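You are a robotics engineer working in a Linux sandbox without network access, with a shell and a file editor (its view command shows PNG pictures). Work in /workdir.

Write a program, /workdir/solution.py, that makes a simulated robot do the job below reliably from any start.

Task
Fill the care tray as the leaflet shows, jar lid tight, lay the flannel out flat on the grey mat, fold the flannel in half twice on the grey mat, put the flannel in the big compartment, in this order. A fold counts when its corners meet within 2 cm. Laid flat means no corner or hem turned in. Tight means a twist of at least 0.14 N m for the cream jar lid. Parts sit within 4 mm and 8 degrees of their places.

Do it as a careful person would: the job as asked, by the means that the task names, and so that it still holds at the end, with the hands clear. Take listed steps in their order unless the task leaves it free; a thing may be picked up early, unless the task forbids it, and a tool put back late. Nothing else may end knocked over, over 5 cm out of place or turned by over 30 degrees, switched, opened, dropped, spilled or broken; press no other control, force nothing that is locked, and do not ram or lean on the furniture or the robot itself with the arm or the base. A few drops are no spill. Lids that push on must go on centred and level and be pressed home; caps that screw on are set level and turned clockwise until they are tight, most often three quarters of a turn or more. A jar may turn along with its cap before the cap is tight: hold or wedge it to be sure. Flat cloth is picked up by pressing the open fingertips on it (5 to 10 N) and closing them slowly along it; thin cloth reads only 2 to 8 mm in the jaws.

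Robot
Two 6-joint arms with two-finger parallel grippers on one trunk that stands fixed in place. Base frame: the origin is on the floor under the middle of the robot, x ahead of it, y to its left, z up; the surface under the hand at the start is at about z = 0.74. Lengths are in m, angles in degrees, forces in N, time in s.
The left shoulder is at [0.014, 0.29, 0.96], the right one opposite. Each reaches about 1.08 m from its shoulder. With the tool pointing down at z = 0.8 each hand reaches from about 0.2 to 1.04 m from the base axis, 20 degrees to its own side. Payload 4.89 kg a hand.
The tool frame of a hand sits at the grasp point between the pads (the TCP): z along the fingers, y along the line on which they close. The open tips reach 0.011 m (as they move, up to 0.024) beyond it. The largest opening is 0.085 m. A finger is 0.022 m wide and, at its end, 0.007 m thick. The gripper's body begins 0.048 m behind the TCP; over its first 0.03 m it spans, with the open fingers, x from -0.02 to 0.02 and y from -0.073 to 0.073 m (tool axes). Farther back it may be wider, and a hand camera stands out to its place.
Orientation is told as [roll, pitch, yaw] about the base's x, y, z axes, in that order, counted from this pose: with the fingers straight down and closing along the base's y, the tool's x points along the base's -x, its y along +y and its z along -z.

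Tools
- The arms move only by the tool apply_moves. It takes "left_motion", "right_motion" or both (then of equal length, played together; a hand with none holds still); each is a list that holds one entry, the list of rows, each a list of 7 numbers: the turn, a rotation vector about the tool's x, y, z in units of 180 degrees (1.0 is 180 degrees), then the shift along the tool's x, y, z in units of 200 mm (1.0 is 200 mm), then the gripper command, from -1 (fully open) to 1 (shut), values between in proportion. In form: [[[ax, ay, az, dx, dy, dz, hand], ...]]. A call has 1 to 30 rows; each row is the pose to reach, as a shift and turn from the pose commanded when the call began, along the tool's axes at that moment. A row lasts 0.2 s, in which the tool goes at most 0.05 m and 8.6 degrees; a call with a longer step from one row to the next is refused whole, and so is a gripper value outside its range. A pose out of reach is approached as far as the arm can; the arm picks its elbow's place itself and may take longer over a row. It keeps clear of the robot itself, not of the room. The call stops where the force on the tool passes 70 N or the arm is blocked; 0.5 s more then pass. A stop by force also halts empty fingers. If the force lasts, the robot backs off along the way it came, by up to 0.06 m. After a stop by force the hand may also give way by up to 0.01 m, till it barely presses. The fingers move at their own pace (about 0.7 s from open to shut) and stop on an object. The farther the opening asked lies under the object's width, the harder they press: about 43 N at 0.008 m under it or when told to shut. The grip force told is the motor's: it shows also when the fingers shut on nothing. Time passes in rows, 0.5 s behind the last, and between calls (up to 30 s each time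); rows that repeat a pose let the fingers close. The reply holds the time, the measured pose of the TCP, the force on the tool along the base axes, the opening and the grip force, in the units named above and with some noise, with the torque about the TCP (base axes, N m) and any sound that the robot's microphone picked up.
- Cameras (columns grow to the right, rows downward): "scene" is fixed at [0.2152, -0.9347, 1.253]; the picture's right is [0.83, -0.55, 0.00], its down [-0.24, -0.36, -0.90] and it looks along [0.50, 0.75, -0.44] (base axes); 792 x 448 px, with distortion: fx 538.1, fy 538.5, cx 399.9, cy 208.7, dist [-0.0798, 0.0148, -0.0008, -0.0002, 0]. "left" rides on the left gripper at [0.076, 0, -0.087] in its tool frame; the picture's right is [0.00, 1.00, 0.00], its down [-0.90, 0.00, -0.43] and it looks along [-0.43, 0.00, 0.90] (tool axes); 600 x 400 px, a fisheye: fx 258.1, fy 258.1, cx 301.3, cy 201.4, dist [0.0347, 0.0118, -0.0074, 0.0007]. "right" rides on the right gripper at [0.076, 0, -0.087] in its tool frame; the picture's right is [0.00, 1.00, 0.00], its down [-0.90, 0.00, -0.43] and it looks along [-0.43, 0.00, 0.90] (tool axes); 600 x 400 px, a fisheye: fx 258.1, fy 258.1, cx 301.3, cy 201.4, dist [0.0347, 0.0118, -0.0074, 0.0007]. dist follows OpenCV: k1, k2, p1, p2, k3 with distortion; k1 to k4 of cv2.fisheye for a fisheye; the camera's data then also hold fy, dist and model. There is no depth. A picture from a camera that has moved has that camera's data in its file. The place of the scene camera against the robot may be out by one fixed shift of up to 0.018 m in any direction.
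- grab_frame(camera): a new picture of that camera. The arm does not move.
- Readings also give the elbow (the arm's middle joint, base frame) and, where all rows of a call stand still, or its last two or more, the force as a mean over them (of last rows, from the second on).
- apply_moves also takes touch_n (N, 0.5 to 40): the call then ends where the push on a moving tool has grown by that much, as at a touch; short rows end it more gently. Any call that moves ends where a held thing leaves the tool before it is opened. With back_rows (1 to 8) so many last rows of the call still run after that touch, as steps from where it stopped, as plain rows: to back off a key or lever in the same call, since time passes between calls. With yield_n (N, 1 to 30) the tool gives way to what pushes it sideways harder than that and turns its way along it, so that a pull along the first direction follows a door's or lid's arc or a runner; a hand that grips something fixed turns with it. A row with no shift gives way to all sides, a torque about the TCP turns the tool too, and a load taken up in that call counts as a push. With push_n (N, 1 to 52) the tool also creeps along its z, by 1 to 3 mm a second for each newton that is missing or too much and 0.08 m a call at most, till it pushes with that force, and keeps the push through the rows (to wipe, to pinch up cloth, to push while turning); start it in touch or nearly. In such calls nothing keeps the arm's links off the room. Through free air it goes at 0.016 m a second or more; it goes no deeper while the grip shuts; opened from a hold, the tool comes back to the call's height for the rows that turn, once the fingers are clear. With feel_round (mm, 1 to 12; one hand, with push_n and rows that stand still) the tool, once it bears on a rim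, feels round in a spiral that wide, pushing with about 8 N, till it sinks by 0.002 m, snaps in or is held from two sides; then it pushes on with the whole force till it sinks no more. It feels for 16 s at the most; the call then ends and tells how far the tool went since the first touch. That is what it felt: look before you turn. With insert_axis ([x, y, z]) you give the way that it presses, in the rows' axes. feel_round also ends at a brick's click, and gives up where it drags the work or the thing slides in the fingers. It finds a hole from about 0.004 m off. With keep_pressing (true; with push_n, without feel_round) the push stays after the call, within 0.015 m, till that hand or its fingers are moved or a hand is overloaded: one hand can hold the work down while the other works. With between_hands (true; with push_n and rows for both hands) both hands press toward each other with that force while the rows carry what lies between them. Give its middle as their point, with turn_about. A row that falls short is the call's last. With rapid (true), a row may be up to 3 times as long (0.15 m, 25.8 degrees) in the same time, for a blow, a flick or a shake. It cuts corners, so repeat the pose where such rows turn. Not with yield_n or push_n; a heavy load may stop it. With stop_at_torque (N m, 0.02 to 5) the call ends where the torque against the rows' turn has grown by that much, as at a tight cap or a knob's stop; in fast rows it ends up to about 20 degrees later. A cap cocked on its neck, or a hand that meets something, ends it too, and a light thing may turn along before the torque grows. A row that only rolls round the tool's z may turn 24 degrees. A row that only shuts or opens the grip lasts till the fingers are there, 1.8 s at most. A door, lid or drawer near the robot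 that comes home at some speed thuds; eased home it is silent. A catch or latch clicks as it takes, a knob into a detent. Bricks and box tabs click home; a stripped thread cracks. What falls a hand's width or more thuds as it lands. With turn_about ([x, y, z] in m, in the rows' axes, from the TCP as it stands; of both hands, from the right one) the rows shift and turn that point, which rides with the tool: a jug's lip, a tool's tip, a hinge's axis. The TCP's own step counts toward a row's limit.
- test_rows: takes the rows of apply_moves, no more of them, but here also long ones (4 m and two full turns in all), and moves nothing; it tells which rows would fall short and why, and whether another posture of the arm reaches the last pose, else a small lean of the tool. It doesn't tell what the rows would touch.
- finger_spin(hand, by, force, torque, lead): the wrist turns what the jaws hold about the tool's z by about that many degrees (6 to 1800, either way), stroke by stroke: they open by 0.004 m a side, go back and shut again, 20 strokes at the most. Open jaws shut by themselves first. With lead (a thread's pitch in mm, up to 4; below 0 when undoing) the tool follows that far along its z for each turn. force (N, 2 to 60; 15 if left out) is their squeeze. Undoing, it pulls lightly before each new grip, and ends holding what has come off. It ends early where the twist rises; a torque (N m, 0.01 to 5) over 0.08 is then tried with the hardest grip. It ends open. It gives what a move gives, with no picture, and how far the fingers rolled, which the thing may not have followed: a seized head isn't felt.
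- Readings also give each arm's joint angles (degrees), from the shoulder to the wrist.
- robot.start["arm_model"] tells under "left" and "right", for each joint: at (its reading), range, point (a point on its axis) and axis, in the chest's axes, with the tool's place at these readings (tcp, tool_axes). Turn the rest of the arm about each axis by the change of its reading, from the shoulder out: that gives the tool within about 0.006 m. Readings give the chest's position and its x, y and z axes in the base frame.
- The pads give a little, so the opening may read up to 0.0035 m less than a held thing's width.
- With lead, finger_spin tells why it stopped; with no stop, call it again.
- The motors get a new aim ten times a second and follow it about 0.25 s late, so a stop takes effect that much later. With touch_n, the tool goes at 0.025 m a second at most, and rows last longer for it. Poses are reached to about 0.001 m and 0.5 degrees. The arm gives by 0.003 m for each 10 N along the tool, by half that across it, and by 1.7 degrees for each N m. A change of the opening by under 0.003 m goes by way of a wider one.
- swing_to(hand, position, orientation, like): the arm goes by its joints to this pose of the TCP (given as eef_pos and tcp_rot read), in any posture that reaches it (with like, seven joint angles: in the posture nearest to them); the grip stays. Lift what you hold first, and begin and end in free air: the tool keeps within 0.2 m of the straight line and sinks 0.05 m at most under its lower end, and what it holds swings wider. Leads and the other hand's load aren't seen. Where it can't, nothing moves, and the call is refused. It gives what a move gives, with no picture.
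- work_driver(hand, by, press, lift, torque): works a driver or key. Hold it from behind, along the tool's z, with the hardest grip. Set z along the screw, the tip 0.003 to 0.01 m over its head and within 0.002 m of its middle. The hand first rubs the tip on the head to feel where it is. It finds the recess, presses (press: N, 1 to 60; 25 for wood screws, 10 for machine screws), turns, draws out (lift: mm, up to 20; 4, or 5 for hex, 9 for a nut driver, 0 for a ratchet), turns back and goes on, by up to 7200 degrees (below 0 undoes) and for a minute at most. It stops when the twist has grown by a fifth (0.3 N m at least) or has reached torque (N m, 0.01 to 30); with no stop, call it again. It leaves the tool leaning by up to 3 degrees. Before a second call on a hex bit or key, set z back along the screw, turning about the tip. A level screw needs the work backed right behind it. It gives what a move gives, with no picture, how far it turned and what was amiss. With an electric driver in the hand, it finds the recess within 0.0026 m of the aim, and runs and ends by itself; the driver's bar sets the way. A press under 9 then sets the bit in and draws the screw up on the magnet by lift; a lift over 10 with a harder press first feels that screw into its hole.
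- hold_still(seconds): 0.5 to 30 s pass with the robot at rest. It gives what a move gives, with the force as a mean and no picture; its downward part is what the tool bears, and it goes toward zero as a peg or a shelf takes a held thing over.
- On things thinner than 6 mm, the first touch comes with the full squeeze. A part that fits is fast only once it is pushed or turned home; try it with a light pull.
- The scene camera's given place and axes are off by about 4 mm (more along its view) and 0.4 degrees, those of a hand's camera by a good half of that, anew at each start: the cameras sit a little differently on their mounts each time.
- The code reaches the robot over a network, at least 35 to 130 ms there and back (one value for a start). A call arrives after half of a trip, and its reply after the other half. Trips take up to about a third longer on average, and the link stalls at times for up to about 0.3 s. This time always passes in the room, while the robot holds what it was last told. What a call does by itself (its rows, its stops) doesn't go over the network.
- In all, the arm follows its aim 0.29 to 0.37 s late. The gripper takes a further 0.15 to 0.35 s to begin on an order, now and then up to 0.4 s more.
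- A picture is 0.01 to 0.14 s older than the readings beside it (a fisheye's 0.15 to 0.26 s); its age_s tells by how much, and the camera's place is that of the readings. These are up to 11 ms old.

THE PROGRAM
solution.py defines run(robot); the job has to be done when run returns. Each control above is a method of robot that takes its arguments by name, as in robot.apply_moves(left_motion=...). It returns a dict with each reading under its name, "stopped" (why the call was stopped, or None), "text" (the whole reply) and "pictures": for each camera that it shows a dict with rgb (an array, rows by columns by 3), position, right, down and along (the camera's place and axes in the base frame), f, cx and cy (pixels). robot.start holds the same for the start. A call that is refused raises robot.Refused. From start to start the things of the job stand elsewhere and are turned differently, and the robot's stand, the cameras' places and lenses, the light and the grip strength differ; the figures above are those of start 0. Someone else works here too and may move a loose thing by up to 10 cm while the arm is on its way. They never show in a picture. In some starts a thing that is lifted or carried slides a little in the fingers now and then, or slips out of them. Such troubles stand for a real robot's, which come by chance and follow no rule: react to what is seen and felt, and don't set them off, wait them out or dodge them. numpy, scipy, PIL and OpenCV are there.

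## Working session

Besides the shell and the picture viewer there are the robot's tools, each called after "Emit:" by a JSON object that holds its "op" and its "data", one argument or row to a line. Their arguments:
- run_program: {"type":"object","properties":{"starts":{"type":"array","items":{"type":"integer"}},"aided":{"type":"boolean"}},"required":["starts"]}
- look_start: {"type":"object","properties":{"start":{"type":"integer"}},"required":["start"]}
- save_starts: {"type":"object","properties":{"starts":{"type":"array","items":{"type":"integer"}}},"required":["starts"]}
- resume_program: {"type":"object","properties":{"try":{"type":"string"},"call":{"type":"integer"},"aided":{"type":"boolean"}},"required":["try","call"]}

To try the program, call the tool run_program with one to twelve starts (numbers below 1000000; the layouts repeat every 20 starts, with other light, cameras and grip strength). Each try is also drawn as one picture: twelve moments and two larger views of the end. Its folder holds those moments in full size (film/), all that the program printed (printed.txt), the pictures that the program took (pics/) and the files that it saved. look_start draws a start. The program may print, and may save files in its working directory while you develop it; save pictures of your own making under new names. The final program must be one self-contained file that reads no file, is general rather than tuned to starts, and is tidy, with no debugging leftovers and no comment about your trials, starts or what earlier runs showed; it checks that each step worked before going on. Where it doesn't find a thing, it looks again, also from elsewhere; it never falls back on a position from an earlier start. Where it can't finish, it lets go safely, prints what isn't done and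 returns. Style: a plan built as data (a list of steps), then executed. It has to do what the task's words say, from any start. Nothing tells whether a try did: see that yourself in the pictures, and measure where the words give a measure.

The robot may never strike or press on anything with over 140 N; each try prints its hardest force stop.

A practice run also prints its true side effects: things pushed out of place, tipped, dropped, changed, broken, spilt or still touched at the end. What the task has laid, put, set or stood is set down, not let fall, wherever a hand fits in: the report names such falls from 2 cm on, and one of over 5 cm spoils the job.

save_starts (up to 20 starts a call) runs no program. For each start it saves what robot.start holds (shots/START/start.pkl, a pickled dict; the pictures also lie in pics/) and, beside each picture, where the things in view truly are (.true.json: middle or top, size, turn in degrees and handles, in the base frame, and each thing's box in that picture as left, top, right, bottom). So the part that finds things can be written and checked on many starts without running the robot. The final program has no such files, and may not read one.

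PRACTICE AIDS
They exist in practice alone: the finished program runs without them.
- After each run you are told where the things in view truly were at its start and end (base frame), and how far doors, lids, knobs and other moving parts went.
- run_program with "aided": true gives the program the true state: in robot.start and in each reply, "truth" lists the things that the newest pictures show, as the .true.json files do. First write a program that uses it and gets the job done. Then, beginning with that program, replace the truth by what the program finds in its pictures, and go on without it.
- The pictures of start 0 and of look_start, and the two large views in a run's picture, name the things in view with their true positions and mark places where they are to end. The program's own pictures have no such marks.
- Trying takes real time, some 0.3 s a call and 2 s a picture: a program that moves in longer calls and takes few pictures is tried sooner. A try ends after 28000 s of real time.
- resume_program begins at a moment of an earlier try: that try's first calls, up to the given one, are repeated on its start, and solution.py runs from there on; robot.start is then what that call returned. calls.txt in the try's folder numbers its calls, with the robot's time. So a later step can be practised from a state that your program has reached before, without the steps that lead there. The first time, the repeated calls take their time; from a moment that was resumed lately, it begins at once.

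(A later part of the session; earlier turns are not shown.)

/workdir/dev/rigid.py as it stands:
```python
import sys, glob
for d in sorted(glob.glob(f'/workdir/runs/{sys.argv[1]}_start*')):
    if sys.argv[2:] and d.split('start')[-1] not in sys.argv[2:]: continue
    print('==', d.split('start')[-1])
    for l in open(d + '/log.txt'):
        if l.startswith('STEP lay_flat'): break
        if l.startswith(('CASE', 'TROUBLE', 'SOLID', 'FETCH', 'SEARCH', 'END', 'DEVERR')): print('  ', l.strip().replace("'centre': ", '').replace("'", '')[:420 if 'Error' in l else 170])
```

Emit:
{"op": "run_program", "data": {
  "starts": [200,201,204,206,208,210,215,218,213,400,401,407],
  "aided": true
}}

```text
start 200: the program ran to its end; ended at 441 s after 173 calls; force stops 0; side effects: none; picture: runs/059_start200/film.png
truly, at the start (base frame, m): care tray middle [0.859, -0.38, 0.756], turned -175.0 degrees; black polish tin middle [0.532, -0.501, 0.751], turned 137.0 degrees; brown polish tin middle [0.39, -0.377, 0.751], turned -32.0 degrees; suede block middle [0.604, -0.298, 0.753], turned -93.0 degrees; horsehair brush middle [0.677, -0.524, 0.756], turned -179.0 degrees; shoe cream jar middle [0.682, -0.408, 0.762], turned 66.0 degrees; cream jar lid middle [0.658, -0.208, 0.747], turned -106.0 degrees; flannel middle [0.67, 0.299, 0.759], its own corners [[0.57, 0.282, 0.743], [0.67, 0.267, 0.741], [0.777, 0.274, 0.741], [0.64, 0.371, 0.741]], 24% lying open; grey mat top [0.628, 0.045, 0.742], turned -90.0 degrees; big compartment top [0.852, -0.308, 0.746], turned -175.0 degrees; leaflet middle [0.892, 0.071, 0.873], turned -89.0 degrees
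truly, at the end (base frame, m): care tray middle [0.859, -0.38, 0.756], turned -175.0 degrees; black polish tin middle [0.532, -0.501, 0.751], turned 137.0 degrees; brown polish tin middle [0.39, -0.377, 0.751], turned -32.0 degrees; suede block middle [0.604, -0.298, 0.753], turned -93.0 degrees; horsehair brush middle [0.677, -0.524, 0.756], turned -179.0 degrees; shoe cream jar middle [0.682, -0.408, 0.762], turned 66.0 degrees; cream jar lid middle [0.658, -0.208, 0.747], turned -106.0 degrees; flannel middle [0.61, 0.052, 0.745], its own corners [[0.476, -0.078, 0.744], [0.742, -0.078, 0.751], [0.731, 0.189, 0.746], [0.482, 0.163, 0.743]], 95% lying open; grey mat top [0.628, 0.045, 0.742], turned -90.0 degrees; big compartment top [0.852, -0.308, 0.746], turned -175.0 degrees; leaflet middle [0.892, 0.071, 0.873], turned -89.0 degrees; heel block middle [0.517, -0.653, 0.754], turned -90.0 degrees; heel trim middle [0.601, -0.653, 0.756], turned -90.0 degrees; steel shank middle [0.567, -0.731, 0.772], turned -90.0 degrees; heel lift middle [0.685, -0.653, 0.752], turned -90.0 degrees; parts board middle [0.643, -0.735, 0.765], turned -90.0 degrees

start 201: the program ran to its end; ended at 597 s after 232 calls; force stops 0; side effects: none; picture: runs/059_start201/film.png
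truly, at the start (base frame, m): care tray middle [0.606, -0.196, 0.756], turned -88.0 degrees; black polish tin middle [0.585, -0.341, 0.751], turned -90.0 degrees; brown polish tin middle [0.746, -0.432, 0.751], turned 10.0 degrees; suede block middle [0.607, -0.442, 0.753], turned -165.0 degrees; horsehair brush middle [0.704, -0.35, 0.756], turned -16.0 degrees; shoe cream jar middle [0.825, -0.324, 0.762], turned 128.0 degrees; cream jar lid middle [0.521, -0.509, 0.747], turned -135.0 degrees; flannel middle [0.676, 0.332, 0.758], its own corners [[0.576, 0.344, 0.741], [0.675, 0.302, 0.741], [0.76, 0.264, 0.744], [0.683, 0.407, 0.741]], 25% lying open; grey mat top [0.678, 0.095, 0.742], turned -90.0 degrees; big compartment top [0.534, -0.199, 0.746], turned -88.0 degrees; heel trim middle [0.651, -0.603, 0.756], turned -90.0 degrees; heel lift middle [0.735, -0.603, 0.752], turned -90.0 degrees; heel block middle [0.567, -0.603, 0.754], turned -90.0 degrees; heel tip middle [0.819, -0.603, 0.758], turned -90.0 degrees; leaflet middle [0.947, 0.12, 0.873], turned -90.0 degrees; steel shank middle [0.618, -0.681, 0.772], turned -90.0 degrees
truly, at the end (base frame, m): care tray middle [0.606, -0.196, 0.756], turned -88.0 degrees; black polish tin middle [0.585, -0.341, 0.751], turned -90.0 degrees; brown polish tin middle [0.746, -0.432, 0.751], turned 10.0 degrees; suede block middle [0.607, -0.442, 0.753], turned -165.0 degrees; horsehair brush middle [0.704, -0.35, 0.756], turned -16.0 degrees; shoe cream jar middle [0.825, -0.324, 0.762], turned 128.0 degrees; cream jar lid middle [0.521, -0.509, 0.747], turned -135.0 degrees; flannel middle [0.534, -0.206, 0.751], its own corners [[0.471, -0.138, 0.752], [0.47, -0.149, 0.753], [0.463, -0.152, 0.747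], [0.466, -0.143, 0.753]], 26% lying open; grey mat top [0.678, 0.095, 0.742], turned -90.0 degrees; big compartment top [0.534, -0.199, 0.746], turned -88.0 degrees; right blue pump middle [0.629, 0.637, 0.781], turned -180.0 degrees; left blue pump middle [0.718, 0.637, 0.781], turned -180.0 degrees; pulp toe form middle [0.806, 0.616, 0.755], turned -180.0 degrees; drying sachet middle [0.806, 0.525, 0.748], turned -90.0 degrees; heel block middle [0.567, -0.603, 0.754], turned -90.0 degrees; pulp toe form middle [0.806, 0.716, 0.755], turned -180.0 degrees

start 204: the program ran to its end; ended at 448 s after 167 calls; force stops 0; side effects: none; picture: runs/059_start204/film.png
truly, at the start (base frame, m): care tray middle [0.743, -0.176, 0.756], turned -90.0 degrees; black polish tin middle [0.415, -0.23, 0.751], turned -91.0 degrees; brown polish tin middle [0.913, -0.408, 0.751], turned -96.0 degrees; suede block middle [0.819, -0.428, 0.753], turned -97.0 degrees; horsehair brush middle [0.485, -0.439, 0.756], turned -147.0 degrees; shoe cream jar middle [0.661, -0.383, 0.762], turned 11.0 degrees; cream jar lid middle [0.862, -0.338, 0.747], turned -174.0 degrees; flannel middle [0.73, 0.398, 0.753], its own corners [[0.619, 0.367, 0.747], [0.733, 0.355, 0.741], [0.838, 0.38, 0.741], [0.736, 0.519, 0.741]], 30% lying open; grey mat top [0.728, 0.145, 0.742], turned -90.0 degrees; big compartment top [0.671, -0.177, 0.746], turned -90.0 degrees; heel trim middle [0.701, -0.553, 0.756], turned -90.0 degrees; heel block middle [0.617, -0.553, 0.754], turned -90.0 degrees; heel lift middle [0.785, -0.553, 0.752], turned -90.0 degrees; heel tip middle [0.869, -0.553, 0.758], turned -90.0 degrees; steel shank middle [0.668, -0.631, 0.772],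 turned -90.0 degrees; cork filler middle [0.793, -0.631, 0.755], turned -90.0 degrees
truly, at the end (base frame, m): care tray middle [0.743, -0.176, 0.756], turned -90.0 degrees; black polish tin middle [0.415, -0.23, 0.751], turned -91.0 degrees; brown polish tin middle [0.913, -0.408, 0.751], turned -96.0 degrees; suede block middle [0.819, -0.428, 0.753], turned -97.0 degrees; horsehair brush middle [0.485, -0.439, 0.756], turned -147.0 degrees; shoe cream jar middle [0.661, -0.383, 0.762], turned 11.0 degrees; cream jar lid middle [0.862, -0.338, 0.747], turned -174.0 degrees; flannel middle [0.807, 0.163, 0.747], its own corners [[0.842, 0.312, 0.743], [0.724, 0.199, 0.743], [0.844, -0.01, 0.758], [0.673, 0.167, 0.747]], 48% lying open; grey mat top [0.728, 0.145, 0.742], turned -90.0 degrees; big compartment top [0.671, -0.177, 0.746], turned -90.0 degrees; leaflet middle [0.991, 0.155, 0.873], turned -89.0 degrees; heel block middle [0.617, -0.553, 0.754], turned -90.0 degrees; heel trim middle [0.701, -0.553, 0.756], turned -90.0 degrees; steel shank middle [0.668, -0.631, 0.772], turned -90.0 degrees

start 206: the program ran to its end; ended at 451 s after 177 calls; force stops 0; side effects: none; picture: runs/059_start206/film.png
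truly, at the start (base frame, m): care tray middle [0.648, -0.305, 0.756], turned -90.0 degrees; black polish tin middle [0.65, -0.553, 0.751], turned -160.0 degrees; brown polish tin middle [0.491, -0.607, 0.751], turned 75.0 degrees; suede block middle [0.509, -0.496, 0.753], turned 22.0 degrees; horsehair brush middle [0.621, -0.475, 0.756], turned 12.0 degrees; shoe cream jar middle [0.887, -0.401, 0.762], turned 19.0 degrees; cream jar lid middle [0.359, -0.337, 0.747], turned 45.0 degrees; flannel middle [0.586, 0.249, 0.756], its own corners [[0.46, 0.221, 0.741], [0.575, 0.203, 0.741], [0.696, 0.224, 0.741], [0.538, 0.331, 0.741]], 33% lying open; grey mat top [0.628, -0.005, 0.742], turned -90.0 degrees; big compartment top [0.576, -0.305, 0.746], turned -90.0 degrees; heel trim middle [0.601, -0.703, 0.756], turned -90.0 degrees; heel block middle [0.517, -0.703, 0.754], turned -90.0 degrees; heel lift middle [0.685, -0.703, 0.752], turned -90.0 degrees; heel tip middle [0.769, -0.703, 0.758], turned -90.0 degrees; steel shank middle [0.568, -0.781, 0.772], turned -90.0 degrees; leaflet middle [0.897, 0.02, 0.873], turned -90.0 degrees
truly, at the end (base frame, m): care tray middle [0.648, -0.305, 0.756], turned -90.0 degrees; black polish tin middle [0.65, -0.553, 0.751], turned -160.0 degrees; brown polish tin middle [0.491, -0.607, 0.751], turned 75.0 degrees; suede block middle [0.509, -0.496, 0.753], turned 22.0 degrees; horsehair brush middle [0.621, -0.475, 0.756], turned 12.0 degrees; shoe cream jar middle [0.887, -0.401, 0.762], turned 19.0 degrees; cream jar lid middle [0.359, -0.337, 0.747], turned 45.0 degrees; flannel middle [0.544, 0.087, 0.753], its own corners [[0.623, 0.021, 0.758], [0.48, -0.065, 0.753], [0.604, 0.037, 0.743], [0.6, 0.221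, 0.766]], 41% lying open; grey mat top [0.628, -0.005, 0.742], turned -90.0 degrees; big compartment top [0.576, -0.305, 0.746], turned -90.0 degrees; heel block middle [0.517, -0.703, 0.754], turned -90.0 degrees; heel trim middle [0.601, -0.703, 0.756], turned -90.0 degrees; leaflet middle [0.897, 0.02, 0.873], turned -90.0 degrees; steel shank middle [0.568, -0.781, 0.772], turned -90.0 degrees; heel lift middle [0.685, -0.703, 0.752], turned -90.0 degrees; parts board middle [0.643, -0.785, 0.765], turned -90.0 degrees

start 208: the program ran to its end; ended at 476 s after 177 calls; force stops 0; side effects: none; picture: runs/059_start208/film.png
truly, at the start (base frame, m): care tray middle [0.648, -0.155, 0.756], turned -90.0 degrees; black polish tin middle [0.351, -0.261, 0.751], turned 175.0 degrees; brown polish tin middle [0.476, -0.451, 0.751], turned 13.0 degrees; suede block middle [0.907, -0.282, 0.753], turned -49.0 degrees; horsehair brush middle [0.481, -0.357, 0.756], turned -178.0 degrees; shoe cream jar middle [0.652, -0.329, 0.762], turned 5.0 degrees; cream jar lid middle [0.625, -0.42, 0.747], turned 41.0 degrees; flannel middle [0.603, 0.386, 0.759], its own corners [[0.502, 0.413, 0.741], [0.597, 0.354, 0.741], [0.683, 0.308, 0.743], [0.634, 0.463, 0.741]], 26% lying open; grey mat top [0.628, 0.145, 0.742], turned -90.0 degrees; big compartment top [0.576, -0.155, 0.746], turned -90.0 degrees; heel trim middle [0.601, -0.553, 0.756], turned -90.0 degrees; leaflet middle [0.897, 0.17, 0.873], turned -90.0 degrees; heel block middle [0.517, -0.553, 0.754], turned -90.0 degrees; heel lift middle [0.685, -0.553, 0.752], turned -90.0 degrees
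truly, at the end (base frame, m): care tray middle [0.648, -0.155, 0.756], turned -90.0 degrees; black polish tin middle [0.351, -0.261, 0.751], turned 175.0 degrees; brown polish tin middle [0.476, -0.451, 0.751], turned 13.0 degrees; suede block middle [0.907, -0.282, 0.753], turned -49.0 degrees; horsehair brush middle [0.481, -0.357, 0.756], turned -178.0 degrees; shoe cream jar middle [0.652, -0.329, 0.762], turned 5.0 degrees; cream jar lid middle [0.625, -0.42, 0.747], turned 41.0 degrees; flannel middle [0.609, 0.146, 0.745], its own corners [[0.479, 0.015, 0.748], [0.725, 0.036, 0.749], [0.738, 0.276, 0.745], [0.492, 0.268, 0.743]], 93% lying open; grey mat top [0.628, 0.145, 0.742], turned -90.0 degrees; big compartment top [0.576, -0.155, 0.746], turned -90.0 degrees; leaflet middle [0.897, 0.17, 0.873], turned -90.0 degrees; heel block middle [0.517, -0.553, 0.754], turned -90.0 degrees; heel trim middle [0.601, -0.553, 0.756], turned -90.0 degrees; steel shank middle [0.567, -0.631, 0.772], turned -90.0 degrees; heel lift middle [0.685, -0.553, 0.752], turned -90.0 degrees; parts board middle [0.643, -0.635, 0.765], turned -90.0 degrees

start 210: the program ran to its end; ended at 525 s after 195 calls; force stops 0; side effects: none; picture: runs/059_start210/film.png
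truly, at the start (base frame, m): care tray middle [0.682, -0.25, 0.756], turned -91.0 degrees; black polish tin middle [0.652, -0.46, 0.751], turned -117.0 degrees; brown polish tin middle [0.69, -0.56, 0.751], turned 166.0 degrees; suede block middle [0.899, -0.513, 0.753], turned -180.0 degrees; horsehair brush middle [0.393, -0.385, 0.756], turned 15.0 degrees; shoe cream jar middle [0.83, -0.396, 0.762], turned -109.0 degrees; cream jar lid middle [0.777, -0.49, 0.747], turned -97.0 degrees; flannel middle [0.735, 0.324, 0.756], its own corners [[0.634, 0.346, 0.744], [0.722, 0.289, 0.741], [0.829, 0.265, 0.741], [0.745, 0.393, 0.741]], 27% lying open; grey mat top [0.728, 0.045, 0.742], turned -90.0 degrees; big compartment top [0.61, -0.249, 0.746], turned -91.0 degrees; heel trim middle [0.701, -0.653, 0.756], turned -90.0 degrees; heel block middle [0.617, -0.653, 0.754], turned -90.0 degrees; heel lift middle [0.785, -0.653, 0.752], turned -90.0 degrees; heel tip middle [0.869, -0.653, 0.758], turned -90.0 degrees; steel shank middle [0.667, -0.731, 0.772], turned -90.0 degrees
truly, at the end (base frame, m): care tray middle [0.682, -0.25, 0.756], turned -91.0 degrees; black polish tin middle [0.652, -0.46, 0.751], turned -117.0 degrees; brown polish tin middle [0.69, -0.56, 0.751], turned 166.0 degrees; suede block middle [0.899, -0.513, 0.753], turned -180.0 degrees; horsehair brush middle [0.393, -0.385, 0.756], turned 15.0 degrees; shoe cream jar middle [0.83, -0.396, 0.762], turned -109.0 degrees; cream jar lid middle [0.777, -0.49, 0.747], turned -97.0 degrees; flannel middle [0.614, -0.25, 0.751], its own corners [[0.561, -0.173, 0.755], [0.56, -0.185, 0.757], [0.552, -0.19, 0.748], [0.567, -0.173, 0.753]], 26% lying open; grey mat top [0.728, 0.045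, 0.742], turned -90.0 degrees; big compartment top [0.61, -0.249, 0.746], turned -91.0 degrees; right blue pump middle [0.679, 0.586, 0.781], turned 180.0 degrees; left blue pump middle [0.768, 0.586, 0.781], turned 180.0 degrees; heel block middle [0.617, -0.653, 0.754], turned -90.0 degrees; heel trim middle [0.701, -0.653, 0.756], turned -90.0 degrees

start 215: the program ran to its end; ended at 443 s after 172 calls; force stops 0; side effects: none; picture: runs/059_start215/film.png
truly, at the start (base frame, m): care tray middle [0.704, -0.166, 0.756], turned -91.0 degrees; black polish tin middle [0.621, -0.421, 0.751], turned -35.0 degrees; brown polish tin middle [0.346, -0.308, 0.751], turned -13.0 degrees; suede block middle [0.809, -0.439, 0.753], turned -7.0 degrees; horsehair brush middle [0.422, -0.203, 0.756], turned 56.0 degrees; shoe cream jar middle [0.686, -0.311, 0.762], turned 42.0 degrees; cream jar lid middle [0.472, -0.3, 0.747], turned 64.0 degrees; flannel middle [0.693, 0.438, 0.757], its own corners [[0.594, 0.442, 0.742], [0.685, 0.391, 0.741], [0.789, 0.385, 0.741], [0.716, 0.522, 0.741]], 27% lying open; grey mat top [0.678, 0.145, 0.742], turned -90.0 degrees; big compartment top [0.632, -0.165, 0.746], turned -91.0 degrees
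truly, at the end (base frame, m): care tray middle [0.704, -0.166, 0.756], turned -91.0 degrees; black polish tin middle [0.621, -0.421, 0.751], turned -35.0 degrees; brown polish tin middle [0.346, -0.308, 0.751], turned -13.0 degrees; suede block middle [0.809, -0.439, 0.753], turned -7.0 degrees; horsehair brush middle [0.422, -0.203, 0.756], turned 56.0 degrees; shoe cream jar middle [0.686, -0.311, 0.762], turned 42.0 degrees; cream jar lid middle [0.472, -0.3, 0.747], turned 64.0 degrees; flannel middle [0.668, 0.148, 0.744], its own corners [[0.797, 0.031, 0.743], [0.538, 0.018, 0.744], [0.533, 0.283, 0.744], [0.799, 0.278, 0.745]], 97% lying open; grey mat top [0.678, 0.145, 0.742], turned -90.0 degrees; big compartment top [0.632, -0.165, 0.746], turned -91.0 degrees; leaflet middle [0.942, 0.18, 0.873], turned -89.0 degrees; heel block middle [0.567, -0.553, 0.754], turned -90.0 degrees; heel trim middle [0.651, -0.553, 0.756], turned -90.0 degrees; steel shank middle [0.617, -0.631, 0.772], turned -90.0 degrees; heel lift middle [0.735, -0.553, 0.752], turned -90.0 degrees

start 218: the program ran to its end; ended at 388 s after 152 calls; force stops 0; side effects: none; picture: runs/059_start218/film.png
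truly, at the start (base frame, m): care tray middle [0.698, -0.255, 0.756], turned -90.0 degrees; black polish tin middle [0.443, -0.33, 0.751], turned 129.0 degrees; brown polish tin middle [0.471, -0.477, 0.751], turned 80.0 degrees; suede block middle [0.901, -0.528, 0.753], turned 121.0 degrees; horsehair brush middle [0.663, -0.436, 0.756], turned 169.0 degrees; shoe cream jar middle [0.931, -0.319, 0.762], turned -36.0 degrees; cream jar lid middle [0.756, -0.566, 0.747], turned 57.0 degrees; flannel middle [0.717, 0.319, 0.757], its own corners [[0.612, 0.338, 0.743], [0.708, 0.295, 0.741], [0.802, 0.247, 0.741], [0.726, 0.395, 0.741]], 26% lying open; grey mat top [0.678, 0.045, 0.742], turned -90.0 degrees; big compartment top [0.626, -0.255, 0.746], turned -90.0 degrees; heel trim middle [0.651, -0.653, 0.756], turned -90.0 degrees; heel block middle [0.567, -0.653, 0.754], turned -90.0 degrees; heel lift middle [0.735, -0.653, 0.752], turned -90.0 degrees; heel tip middle [0.819, -0.653, 0.758], turned -90.0 degrees; steel shank middle [0.618, -0.731, 0.772], turned -90.0 degrees; cork filler middle [0.743, -0.731, 0.755], turned -90.0 degrees
truly, at the end (base frame, m): care tray middle [0.698, -0.255, 0.756], turned -90.0 degrees; black polish tin middle [0.443, -0.33, 0.751], turned 129.0 degrees; brown polish tin middle [0.471, -0.477, 0.751], turned 80.0 degrees; suede block middle [0.901, -0.528, 0.753], turned 121.0 degrees; horsehair brush middle [0.663, -0.436, 0.756], turned 169.0 degrees; shoe cream jar middle [0.931, -0.319, 0.762], turned -36.0 degrees; cream jar lid middle [0.756, -0.566, 0.747], turned 57.0 degrees; flannel middle [0.624, -0.26, 0.752], its own corners [[0.571, -0.191, 0.768], [0.568, -0.202, 0.767], [0.565, -0.191, 0.748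], [0.58, -0.201, 0.749]], 25% lying open; grey mat top [0.678, 0.045, 0.742], turned -90.0 degrees; big compartment top [0.626, -0.255, 0.746], turned -90.0 degrees; right blue pump middle [0.629, 0.587, 0.781], turned -180.0 degrees; left blue pump middle [0.718, 0.587, 0.781], turned -180.0 degrees; pulp toe form middle [0.806, 0.566, 0.755], turned -180.0 degrees; drying sachet middle [0.806, 0.475, 0.748], turned -90.0 degrees; heel trim middle [0.651, -0.653, 0.756], turned -90.0 degrees; leaflet middle [0.944, 0.075, 0.873], turned -90.0 degrees

start 213: the program ran to its end; ended at 385 s after 160 calls; force stops 0; side effects: none; picture: runs/059_start213/film.png
truly, at the start (base frame, m): care tray middle [0.6, -0.192, 0.758], turned -179.0 degrees; black polish tin middle [0.468, -0.418, 0.751], turned -2.0 degrees; brown polish tin middle [0.605, -0.572, 0.751], turned -69.0 degrees; suede block middle [0.855, -0.481, 0.753], turned 122.0 degrees; horsehair brush middle [0.34, -0.486, 0.756], turned 97.0 degrees; shoe cream jar middle [0.363, -0.271, 0.762], turned 12.0 degrees; cream jar lid middle [0.848, -0.35, 0.747], turned -7.0 degrees; flannel middle [0.593, 0.267, 0.757], its own corners [[0.487, 0.288, 0.746], [0.58, 0.233, 0.741], [0.673, 0.193, 0.741], [0.605, 0.34, 0.742]], 25% lying open; grey mat top [0.628, -0.005, 0.742], turned -90.0 degrees; big compartment top [0.599, -0.12, 0.749], turned -179.0 degrees; heel trim middle [0.601, -0.703, 0.756], turned -90.0 degrees; heel lift middle [0.685, -0.703, 0.752], turned -90.0 degrees; heel tip middle [0.769, -0.703, 0.758], turned -90.0 degrees; heel block middle [0.517, -0.703, 0.754], turned -90.0 degrees; leaflet middle [0.897, 0.02, 0.873], turned -90.0 degrees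; steel shank middle [0.567, -0.781, 0.772], turned -90.0 degrees
truly, at the end (base frame, m): care tray middle [0.599, -0.364, 0.756], turned -179.0 degrees; black polish tin middle [0.468, -0.418, 0.751], turned -2.0 degrees; brown polish tin middle [0.605, -0.572, 0.751], turned -69.0 degrees; suede block middle [0.855, -0.481, 0.753], turned 122.0 degrees; horsehair brush middle [0.34, -0.486, 0.756], turned 97.0 degrees; shoe cream jar middle [0.363, -0.271, 0.762], turned 12.0 degrees; cream jar lid middle [0.848, -0.35, 0.747], turned -7.0 degrees; flannel middle [0.603, -0.298, 0.751], its own corners [[0.534, -0.246, 0.757], [0.539, -0.238, 0.747], [0.536, -0.236, 0.748], [0.541, -0.231, 0.747]], 26% lying open; grey mat top [0.628, -0.005, 0.742], turned -90.0 degrees; big compartment top [0.598, -0.292, 0.746], turned -179.0 degrees; right blue pump middle [0.579, 0.536, 0.781], turned 180.0 degrees; left blue pump middle [0.668, 0.536, 0.781], turned 180.0 degrees; pulp toe form middle [0.756, 0.516, 0.755], turned -180.0 degrees; drying sachet middle [0.756, 0.425, 0.748], turned -90.0 degrees; pulp toe form middle [0.756, 0.616, 0.755], turned -180.0 degrees; leaflet middle [0.897, 0.02, 0.873], turned -90.0 degrees

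start 400: the program ran to its end; ended at 458 s after 194 calls; force stops 0; side effects: none; picture: runs/059_start400/film.png
truly, at the start (base frame, m): care tray middle [0.859, -0.38, 0.756], turned -175.0 degrees; black polish tin middle [0.532, -0.501, 0.751], turned 137.0 degrees; brown polish tin middle [0.39, -0.377, 0.751], turned -32.0 degrees; suede block middle [0.604, -0.298, 0.753], turned -93.0 degrees; horsehair brush middle [0.677, -0.524, 0.756], turned -179.0 degrees; shoe cream jar middle [0.682, -0.408, 0.762], turned 66.0 degrees; cream jar lid middle [0.658, -0.208, 0.747], turned -106.0 degrees; flannel middle [0.67, 0.299, 0.759], its own corners [[0.57, 0.282, 0.743], [0.67, 0.267, 0.741], [0.777, 0.274, 0.741], [0.64, 0.371, 0.741]], 24% lying open; grey mat top [0.628, 0.045, 0.742], turned -90.0 degrees; big compartment top [0.852, -0.308, 0.746], turned -175.0 degrees; leaflet middle [0.892, 0.071, 0.873], turned -89.0 degrees; heel lift middle [0.685, -0.653, 0.752], turned -90.0 degrees; heel trim middle [0.601, -0.653, 0.756], turned -90.0 degrees; heel tip middle [0.769, -0.653, 0.758], turned -90.0 degrees; drying sachet middle [0.756, 0.475, 0.748], turned -90.0 degrees; heel block middle [0.517, -0.653, 0.754], turned -90.0 degrees
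truly, at the end (base frame, m): care tray middle [0.859, -0.38, 0.756], turned -175.0 degrees; black polish tin middle [0.532, -0.501, 0.751], turned 137.0 degrees; brown polish tin middle [0.39, -0.377, 0.751], turned -32.0 degrees; suede block middle [0.604, -0.298, 0.753], turned -93.0 degrees; horsehair brush middle [0.9, -0.507, 0.776], turned -175.0 degrees; shoe cream jar middle [0.682, -0.408, 0.762], turned 66.0 degrees; cream jar lid middle [0.658, -0.208, 0.747], turned -106.0 degrees; flannel middle [0.576, 0.192, 0.755], its own corners [[0.619, 0.146, 0.786], [0.538, 0.082, 0.782], [0.592, 0.186, 0.743], [0.578, 0.322, 0.748]], 26% lying open; grey mat top [0.628, 0.045, 0.742], turned -90.0 degrees; big compartment top [0.852, -0.308, 0.746], turned -175.0 degrees; heel block middle [0.517, -0.653, 0.754], turned -90.0 degrees; leaflet middle [0.892, 0.071, 0.873], turned -89.0 degrees; heel trim middle [0.601, -0.653, 0.756], turned -90.0 degrees; steel shank middle [0.567, -0.731, 0.772], turned -90.0 degrees; heel lift middle [0.685, -0.653, 0.752], turned -90.0 degrees; drying sachet middle [0.756, 0.475, 0.748], turned -90.0 degrees

start 401: the program ran to its end; ended at 452 s after 182 calls; force stops 0; side effects: none; picture: runs/059_start401/film.png
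truly, at the start (base frame, m): care tray middle [0.606, -0.197, 0.756], turned -88.0 degrees; black polish tin middle [0.585, -0.341, 0.751], turned -91.0 degrees; brown polish tin middle [0.746, -0.433, 0.751], turned 10.0 degrees; suede block middle [0.607, -0.442, 0.753], turned -165.0 degrees; horsehair brush middle [0.704, -0.35, 0.756], turned -16.0 degrees; shoe cream jar middle [0.825, -0.324, 0.762], turned 127.0 degrees; cream jar lid middle [0.521, -0.509, 0.747], turned -135.0 degrees; flannel middle [0.676, 0.332, 0.758], its own corners [[0.576, 0.344, 0.741], [0.676, 0.302, 0.741], [0.76, 0.264, 0.744], [0.683, 0.406, 0.741]], 25% lying open; grey mat top [0.678, 0.095, 0.742], turned -90.0 degrees; big compartment top [0.534, -0.199, 0.746], turned -88.0 degrees; leaflet middle [0.947, 0.12, 0.873], turned -90.0 degrees; heel trim middle [0.651, -0.603, 0.756], turned -90.0 degrees; heel block middle [0.567, -0.603, 0.754], turned -90.0 degrees; heel lift middle [0.735, -0.603, 0.752], turned -90.0 degrees; heel tip middle [0.819, -0.603, 0.758], turned -90.0 degrees; drying sachet middle [0.806, 0.525, 0.748], turned -90.0 degrees
truly, at the end (base frame, m): care tray middle [0.606, -0.197, 0.756], turned -88.0 degrees; black polish tin middle [0.585, -0.341, 0.751], turned -91.0 degrees; brown polish tin middle [0.746, -0.433, 0.751], turned 10.0 degrees; suede block middle [0.607, -0.442, 0.753], turned -165.0 degrees; horsehair brush middle [0.734, -0.164, 0.776], turned 91.0 degrees; shoe cream jar middle [0.825, -0.324, 0.762], turned 127.0 degrees; cream jar lid middle [0.521, -0.509, 0.747], turned -135.0 degrees; flannel middle [0.659, 0.113, 0.745], its own corners [[0.785, 0.222, 0.747], [0.546, 0.218, 0.743], [0.529, -0.018, 0.743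], [0.786, 0.021, 0.743]], 86% lying open; grey mat top [0.678, 0.095, 0.742], turned -90.0 degrees; big compartment top [0.534, -0.199, 0.746], turned -88.0 degrees; leaflet middle [0.947, 0.12, 0.873], turned -90.0 degrees; heel block middle [0.567, -0.603, 0.754], turned -90.0 degrees; heel trim middle [0.651, -0.603, 0.756], turned -90.0 degrees; steel shank middle [0.617, -0.681, 0.772], turned -90.0 degrees; heel lift middle [0.735, -0.603, 0.752], turned -90.0 degrees

start 407: the program ran to its end; ended at 450 s after 183 calls; force stops 0; side effects: none; picture: runs/059_start407/film.png
truly, at the start (base frame, m): care tray middle [0.727, -0.146, 0.757], turned 92.0 degrees; black polish tin middle [0.62, -0.344, 0.751], turned -111.0 degrees; brown polish tin middle [0.7, -0.468, 0.751], turned 133.0 degrees; suede block middle [0.858, -0.414, 0.753], turned 148.0 degrees; horsehair brush middle [0.727, -0.334, 0.756], turned -111.0 degrees; shoe cream jar middle [0.792, -0.475, 0.762], turned -89.0 degrees; cream jar lid middle [0.984, -0.24, 0.747], turned 120.0 degrees; flannel middle [0.827, 0.333, 0.757], its own corners [[0.725, 0.353, 0.742], [0.824, 0.304, 0.741], [0.917, 0.271, 0.741], [0.828, 0.426, 0.744]], 24% lying open; grey mat top [0.778, 0.095, 0.742], turned -90.0 degrees; big compartment top [0.799, -0.144, 0.747], turned 92.0 degrees
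truly, at the end (base frame, m): care tray middle [0.724, -0.191, 0.756], turned 89.0 degrees; black polish tin middle [0.62, -0.344, 0.751], turned -111.0 degrees; brown polish tin middle [0.7, -0.468, 0.751], turned 133.0 degrees; suede block middle [0.858, -0.414, 0.753], turned 148.0 degrees; horsehair brush middle [0.594, -0.219, 0.776], turned 88.0 degrees; shoe cream jar middle [0.792, -0.475, 0.762], turned -89.0 degrees; cream jar lid middle [0.984, -0.24, 0.747], turned 120.0 degrees; flannel middle [0.759, 0.095, 0.745], its own corners [[0.624, 0.228, 0.743], [0.889, 0.219, 0.75], [0.89, -0.039, 0.743], [0.632, -0.038, 0.743]], 95% lying open; grey mat top [0.778, 0.095, 0.742], turned -90.0 degrees; big compartment top [0.796, -0.192, 0.746], turned 89.0 degrees; leaflet middle [1.047, 0.12, 0.873], turned -90.0 degrees; heel block middle [0.667, -0.603, 0.754], turned -90.0 degrees; heel trim middle [0.751, -0.603, 0.756], turned -90.0 degrees
```

```bash
cd /workdir; python3 dev/story2.py 059; python3 dev/rigid.py 059 400 401 407; python3 dev/an12.py 059 | cut -c1-120; for d in runs/059_start*; do grep -E "^(SOUND|DEVERR)" $d/log.txt | sed "s/^/${d#runs/059_start} /" | cut -c1-150; done
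```

```text
200 
   t37 .25D16 .36R .51R+ .90N i1.01 i1.01 i1.03 1.03N i1.03 i1.03 i1.04 1.04R .88N i.98 i.98
201 
   t38 .26D16 .40R .62R+ .87N i1.01 i1.01 1.04R+ .86N i1.04 i1.04 i1.02 i1.02 [12:FLAT] [13:fold1 2 5] [14:fold2 11] w7.2 w8.1 w7.8 w3.7 [15:stowed 16] DONE 0 t596
204 
   t39 .32R .99N i1.04 i1.04 [4:FLAT] [5:fold1 5 6] [6:fold2 21] w8.1 w3.6 [7:stowed 20] DONE 0 t367 
   t367 .29D40 .40R
206 
   t38 .34D16 .31R .79N .83N .85N .83N .88N i.99 i.99 [9:FLAT] [10:fold1 4 6] [11:fold2 15] U 
   t412 .28D40
208 
   t40 .27D16 .35Rxslip .36R .31D16 .42R .71R .82N .87N .98R .84N i.98 i.98 .92N
210 
   t39 .28D16 .29D16 .32R .60R .65N .68R+ .86N i1.02 i1.02 [9:FLAT] [10:fold1 8 9] [11:fold2 26] w4.2 [12:stowed 23] DONE 0 t524
213 
   t57 .25D16 .34R .58N i.98 i.98 i1.02 i1.02 i1.05 [8:FLAT] [9:fold1 3 9] [10:fold2 12] w3.6 [11:stowed 19] DONE 0 t385
215 
   t40 .28D16 .47R+ .68R .69R+ .73N i1.03 i1.03 i1.02 i1.02 i1.04 i1.03 i1.03 i1.04 [13:FLAT]
218 
   t38 .27D16 .31R .39D16 .56R .85N i1.02 i1.02 [7:FLAT] [8:fold1 2 22] [9:fold2 42] w4.0 [10:stowed 23] DONE 0 t388
400 
   t124 .25D16 .46R .47R .47R .46D36 .22D16 .21D16 .29D16xslip .37D16 .30D16
401 
   t123 .26D16 .44R .88N .90N .89N .88N .85N .87N .86N .87N
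407 
   t141 .26D16 .39R .58N .81N .83N .89N .94R .80N i.99 i.99
== 400
   FETCH brush [0.01, -1.0, -0.0]
   SOLID 45 horsehair brush str 1.33 tilt 87 yaw 22 err [-1.0, 1.0, 1.0] {[0.417, 0.006, 0.757], yaw: -160.0, tilt: 1}
   END ok t121 {[0.9, -0.507, 0.776], yaw: -175.0, tilt: 0}
== 401
   FETCH brush [0.282, 0.9594, -0.0]
   SOLID 43 horsehair brush str 1.20 tilt 4 yaw -15 err [-0.0, 0.0, 1.0] {[0.448, 0.058, 0.756], yaw: 165.0, tilt: 0}
   END ok t120 {[0.734, -0.164, 0.776], yaw: 91.0, tilt: 0}
== 407
   FETCH brush [-0.9212, 0.389, 0.0]
   TROUBLE t61 Blocked the right hand fell short
   SOLID 44 horsehair brush str 1.25 tilt 85 yaw -43 err [-1.0, -1.0, 1.0] {[0.576, 0.122, 0.757], yaw: 136.0, tilt: 1}
   END ok t121 {[0.599, -0.179, 0.777], yaw: 90.0, tilt: 1}
059:201 gap 11 al  -7   0   2   0 lat   1  -1   1  -1 z  0  4  6  7 | P7.2 (12) P8.1 (14) P7.8 (16) P3.7 3.4 3.6 (16) 
        gap 16 al  -5   3   7  -3 lat   5   1  -3  -1 z  0  6  5  6
059:204 gap 20 al -12   1   6  -1 lat   4  -2  -4   2 z  0  0  1  7 | P8.1 (23) P3.6 3.6 3.6 (20) 
        gap 20 al  -5   5   8  -8 lat   0   0  -5   7 z  0  1  3  5
059:210 gap 26 al -18   5   6  -5 lat   0 -13   0   3 z  0  3  4  7 | P4.2 2.9 2.9 (23) 
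        gap 23 al -12   7   6  -6 lat   7  -5   0   0 z  0  5  7  9
059:213 gap 12 al  -7   0   3   0 lat   2   0   0   0 z  0  0  0 10 | P3.6 3.1 3.1 (19) 
        gap 19 al  -1   1   6  -9 lat  -2   2  -3   3 z  0  1  0 10
059:218 gap 42 al   0   0 -19   2 lat  13  -4  -1   1 z  0  2 35 35 | P4.0 3.6 3.6 (23) 
        gap 22 al   4  -4   4  -6 lat   4 -10  -1   1 z  0  1 20 19
201 SOUND [374.1, 372.7] true [377.0, 376.3] h [2, 0, 0, 4] true [2, 1, 4, 6]
204 SOUND [373.1, 372.5] true [376.9, 378.3] h [2, 2, 4, 10] true [1, 1, 5, 8]
206 SOUND [368.8, 369.1] true [374.1, 373.4] h [2, 4, 3, 2] true [2, 3, 1, 1]
210 SOUND [370.0, 371.6] true [375.5, 375.5] h [2, 2, 3, 6] true [1, 1, 1, 7]
213 SOUND [366.4, 374.3] true [370.7, 379.8] h [3, 4, 11, 4] true [4, 5, 12, 1]
213 SOUND [372.5, 369.4] true [377.0, 373.4] h [6, 4, 9, 3] true [4, 5, 11, 1]
215 SOUND [370.5, 364.1] true [376.9, 360.8] h [2, 3, 7, 8] true [2, 1, 2, 1]
215 SOUND [374.5, 365.6] true [377.6, 365.6] h [-1, 4, 4, 8] true [2, 2, 3, 1]
215 SOUND [362.1, 365.6] true [368.4, 365.0] h [2, 7, 7, 8] true [2, 2, 3, 1]
218 SOUND [365.0, 365.1] true [371.3, 361.3] h [0, 3, 5, 8] true [1, 1, 2, 1]
```

```bash
cd /workdir; for s in 400 401 407; do grep -A12 "^FETCH brush" runs/059_start$s/log.txt | head -11 | cut -c1-260; done; python3 - <<'E'
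import cv2,numpy as np
ims=[cv2.imread(f'/workdir/runs/059_start{s}/f00.png') for s in (400,401,407)]
cv2.imwrite('/workdir/view/a.png',cv2.resize(np.vstack(ims),None,fx=1.5,fy=1.5))
E
```

```text
FETCH brush [0.01, -1.0, -0.0]
#28 apply t=50  r [0.6765, -0.5239, 0.8131] [0.1, 0.0, 0.1] F[0.3, 0.4, -0.3] w0.0533
#29 apply t=53 {'touch_n': 4} r [0.6773, -0.5232, 0.7735] [0.1, 0.0, 0.1] F[-0.1, 0.4, -0.1] w0.0533
#30 apply t=54  r [0.6773, -0.5232, 0.7736] [0.2, -0.1, 0.1] F[0.0, 1.0, -0.2] w0.0340
#31 apply t=61  r [0.4112, 0.0462, 0.8362] [-26.7, 0.1, 14.7] F[0.0, -0.2, -1.9] w0.0340
#32 apply t=63  r [0.4073, 0.044, 0.7846] [-60.1, 0.0, 15.0] F[-0.6, 0.5, -1.0] w0.0340
#33 apply t=66 {'touch_n': 3} r [0.4076, 0.044, 0.7728] [-60.0, 0.0, 15.0] F[0.1, -1.0, 0.9] w0.0340 stopped in row 8 (right hand): touch
#34 apply t=70  r [0.3978, 0.0816, 0.8379] [-60.0, 0.0, 15.0] F[0.9, 0.1, -0.5] w0.0455
#35 apply t=72  r [0.3969, 0.0824, 0.8804] [-0.2, -0.2, 15.1] F[0.3, -0.1, -1.2] w0.0455
STEP free_fingers horsehair brush t72
#36 apply t=73  r [0.3969, 0.0826, 0.8804] [-0.1, -0.2, 15.1] F[-0.3, 0.1, -0.5] w0.0546
FETCH brush [0.282, 0.9594, -0.0]
#27 apply t=48  r [0.7042, -0.3511, 0.8106] [-0.2, 0.2, -15.3] F[-0.2, -0.2, -0.6] w0.0539
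#28 apply t=51 {'touch_n': 4} r [0.7044, -0.3498, 0.7757] [0.0, 0.0, -14.9] F[-0.3, -0.5, 0.1] w0.0539
#29 apply t=53  r [0.7044, -0.3498, 0.7759] [0.0, 0.0, -14.9] F[-0.8, -0.7, -0.4] w0.0339
#30 apply t=60  r [0.4556, 0.0941, 0.8475] [6.3, 0.0, 165.1] F[0.0, -0.8, -1.4] w0.0339
#31 apply t=63  r [0.4591, 0.0954, 0.784] [60.2, 0.0, 165.0] F[0.3, 0.3, -0.8] w0.0339
#32 apply t=65 {'touch_n': 3} r [0.4581, 0.0946, 0.7729] [60.2, 0.0, 165.0] F[-0.2, 0.4, 1.0] w0.0339 stopped in row 9 (right hand): touch
#33 apply t=68  r [0.4663, 0.1274, 0.7956] [60.0, 0.0, 165.1] F[0.1, -0.7, -0.4] w0.0462 right hand out of reach, approached as far as the arm can: row 8 (row 8: joint 3 at its end (1 is at the shoulder); short by 0.005 m and 0.0 degrees)
STEP free_fingers horsehair brush t67
#34 apply t=69  r [0.4662, 0.1273, 0.7957] [60.0, 0.0, 165.1] F[0.3, 0.1, -0.2] w0.0556
#35 apply t=71  r [0.4648, 0.1268, 0.8309] [59.8, 0.1, 165.1] F[1.1, 0.3, -0.3] w0.0556
FETCH brush [-0.9212, 0.389, 0.0]
#27 apply t=47  r [0.7248, -0.3354, 0.8132] [0.2, 0.2, 64.5] F[0.3, 0.3, -0.6] w0.0550
#28 apply t=49 {'touch_n': 4} r [0.7265, -0.3326, 0.774] [-0.1, -0.2, 65.0] F[-0.8, 0.1, 0.4] w0.0550
#29 apply t=51  r [0.7266, -0.3326, 0.7741] [-0.3, -0.2, 65.0] F[-0.2, 0.5, 2.7] w0.0339
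#30 apply t=58  r [0.5558, 0.0935, 0.8206] [54.5, 2.8, 165.4] F[-0.6, -0.9, 0.2] w0.0339
#31 apply t=59  r [0.5557, 0.0934, 0.8204] [54.6, 2.8, 165.4] F[0.8, 0.0, -0.7] w0.0339 right hand out of reach, approached as far as the arm can: row 1 (row 1: joint 3 at its end (1 is at the shoulder); short by 0.018 m and 2.0 degrees)
STEP free_fingers horsehair brush t59
#32 apply t=61  r [0.5555, 0.092, 0.8695] [45.1, 4.3, 135.2] F[-0.5, 0.3, 0.4] w0.0339 right hand out of reach, approached as far as the arm can: row 7 (row 7: joint 3 at its end (1 is at the shoulder); short by 0.002 m and 7.0 degrees)
TROUBLE t61 Blocked the right hand fell short 
STEP free_fingers horsehair brush t61
#33 apply t=67  r [0.5573, 0.0953, 0.8306] [44.9, 4.5, -39.4] F[-0.2, -0.2, -0.8] w0.0339
```

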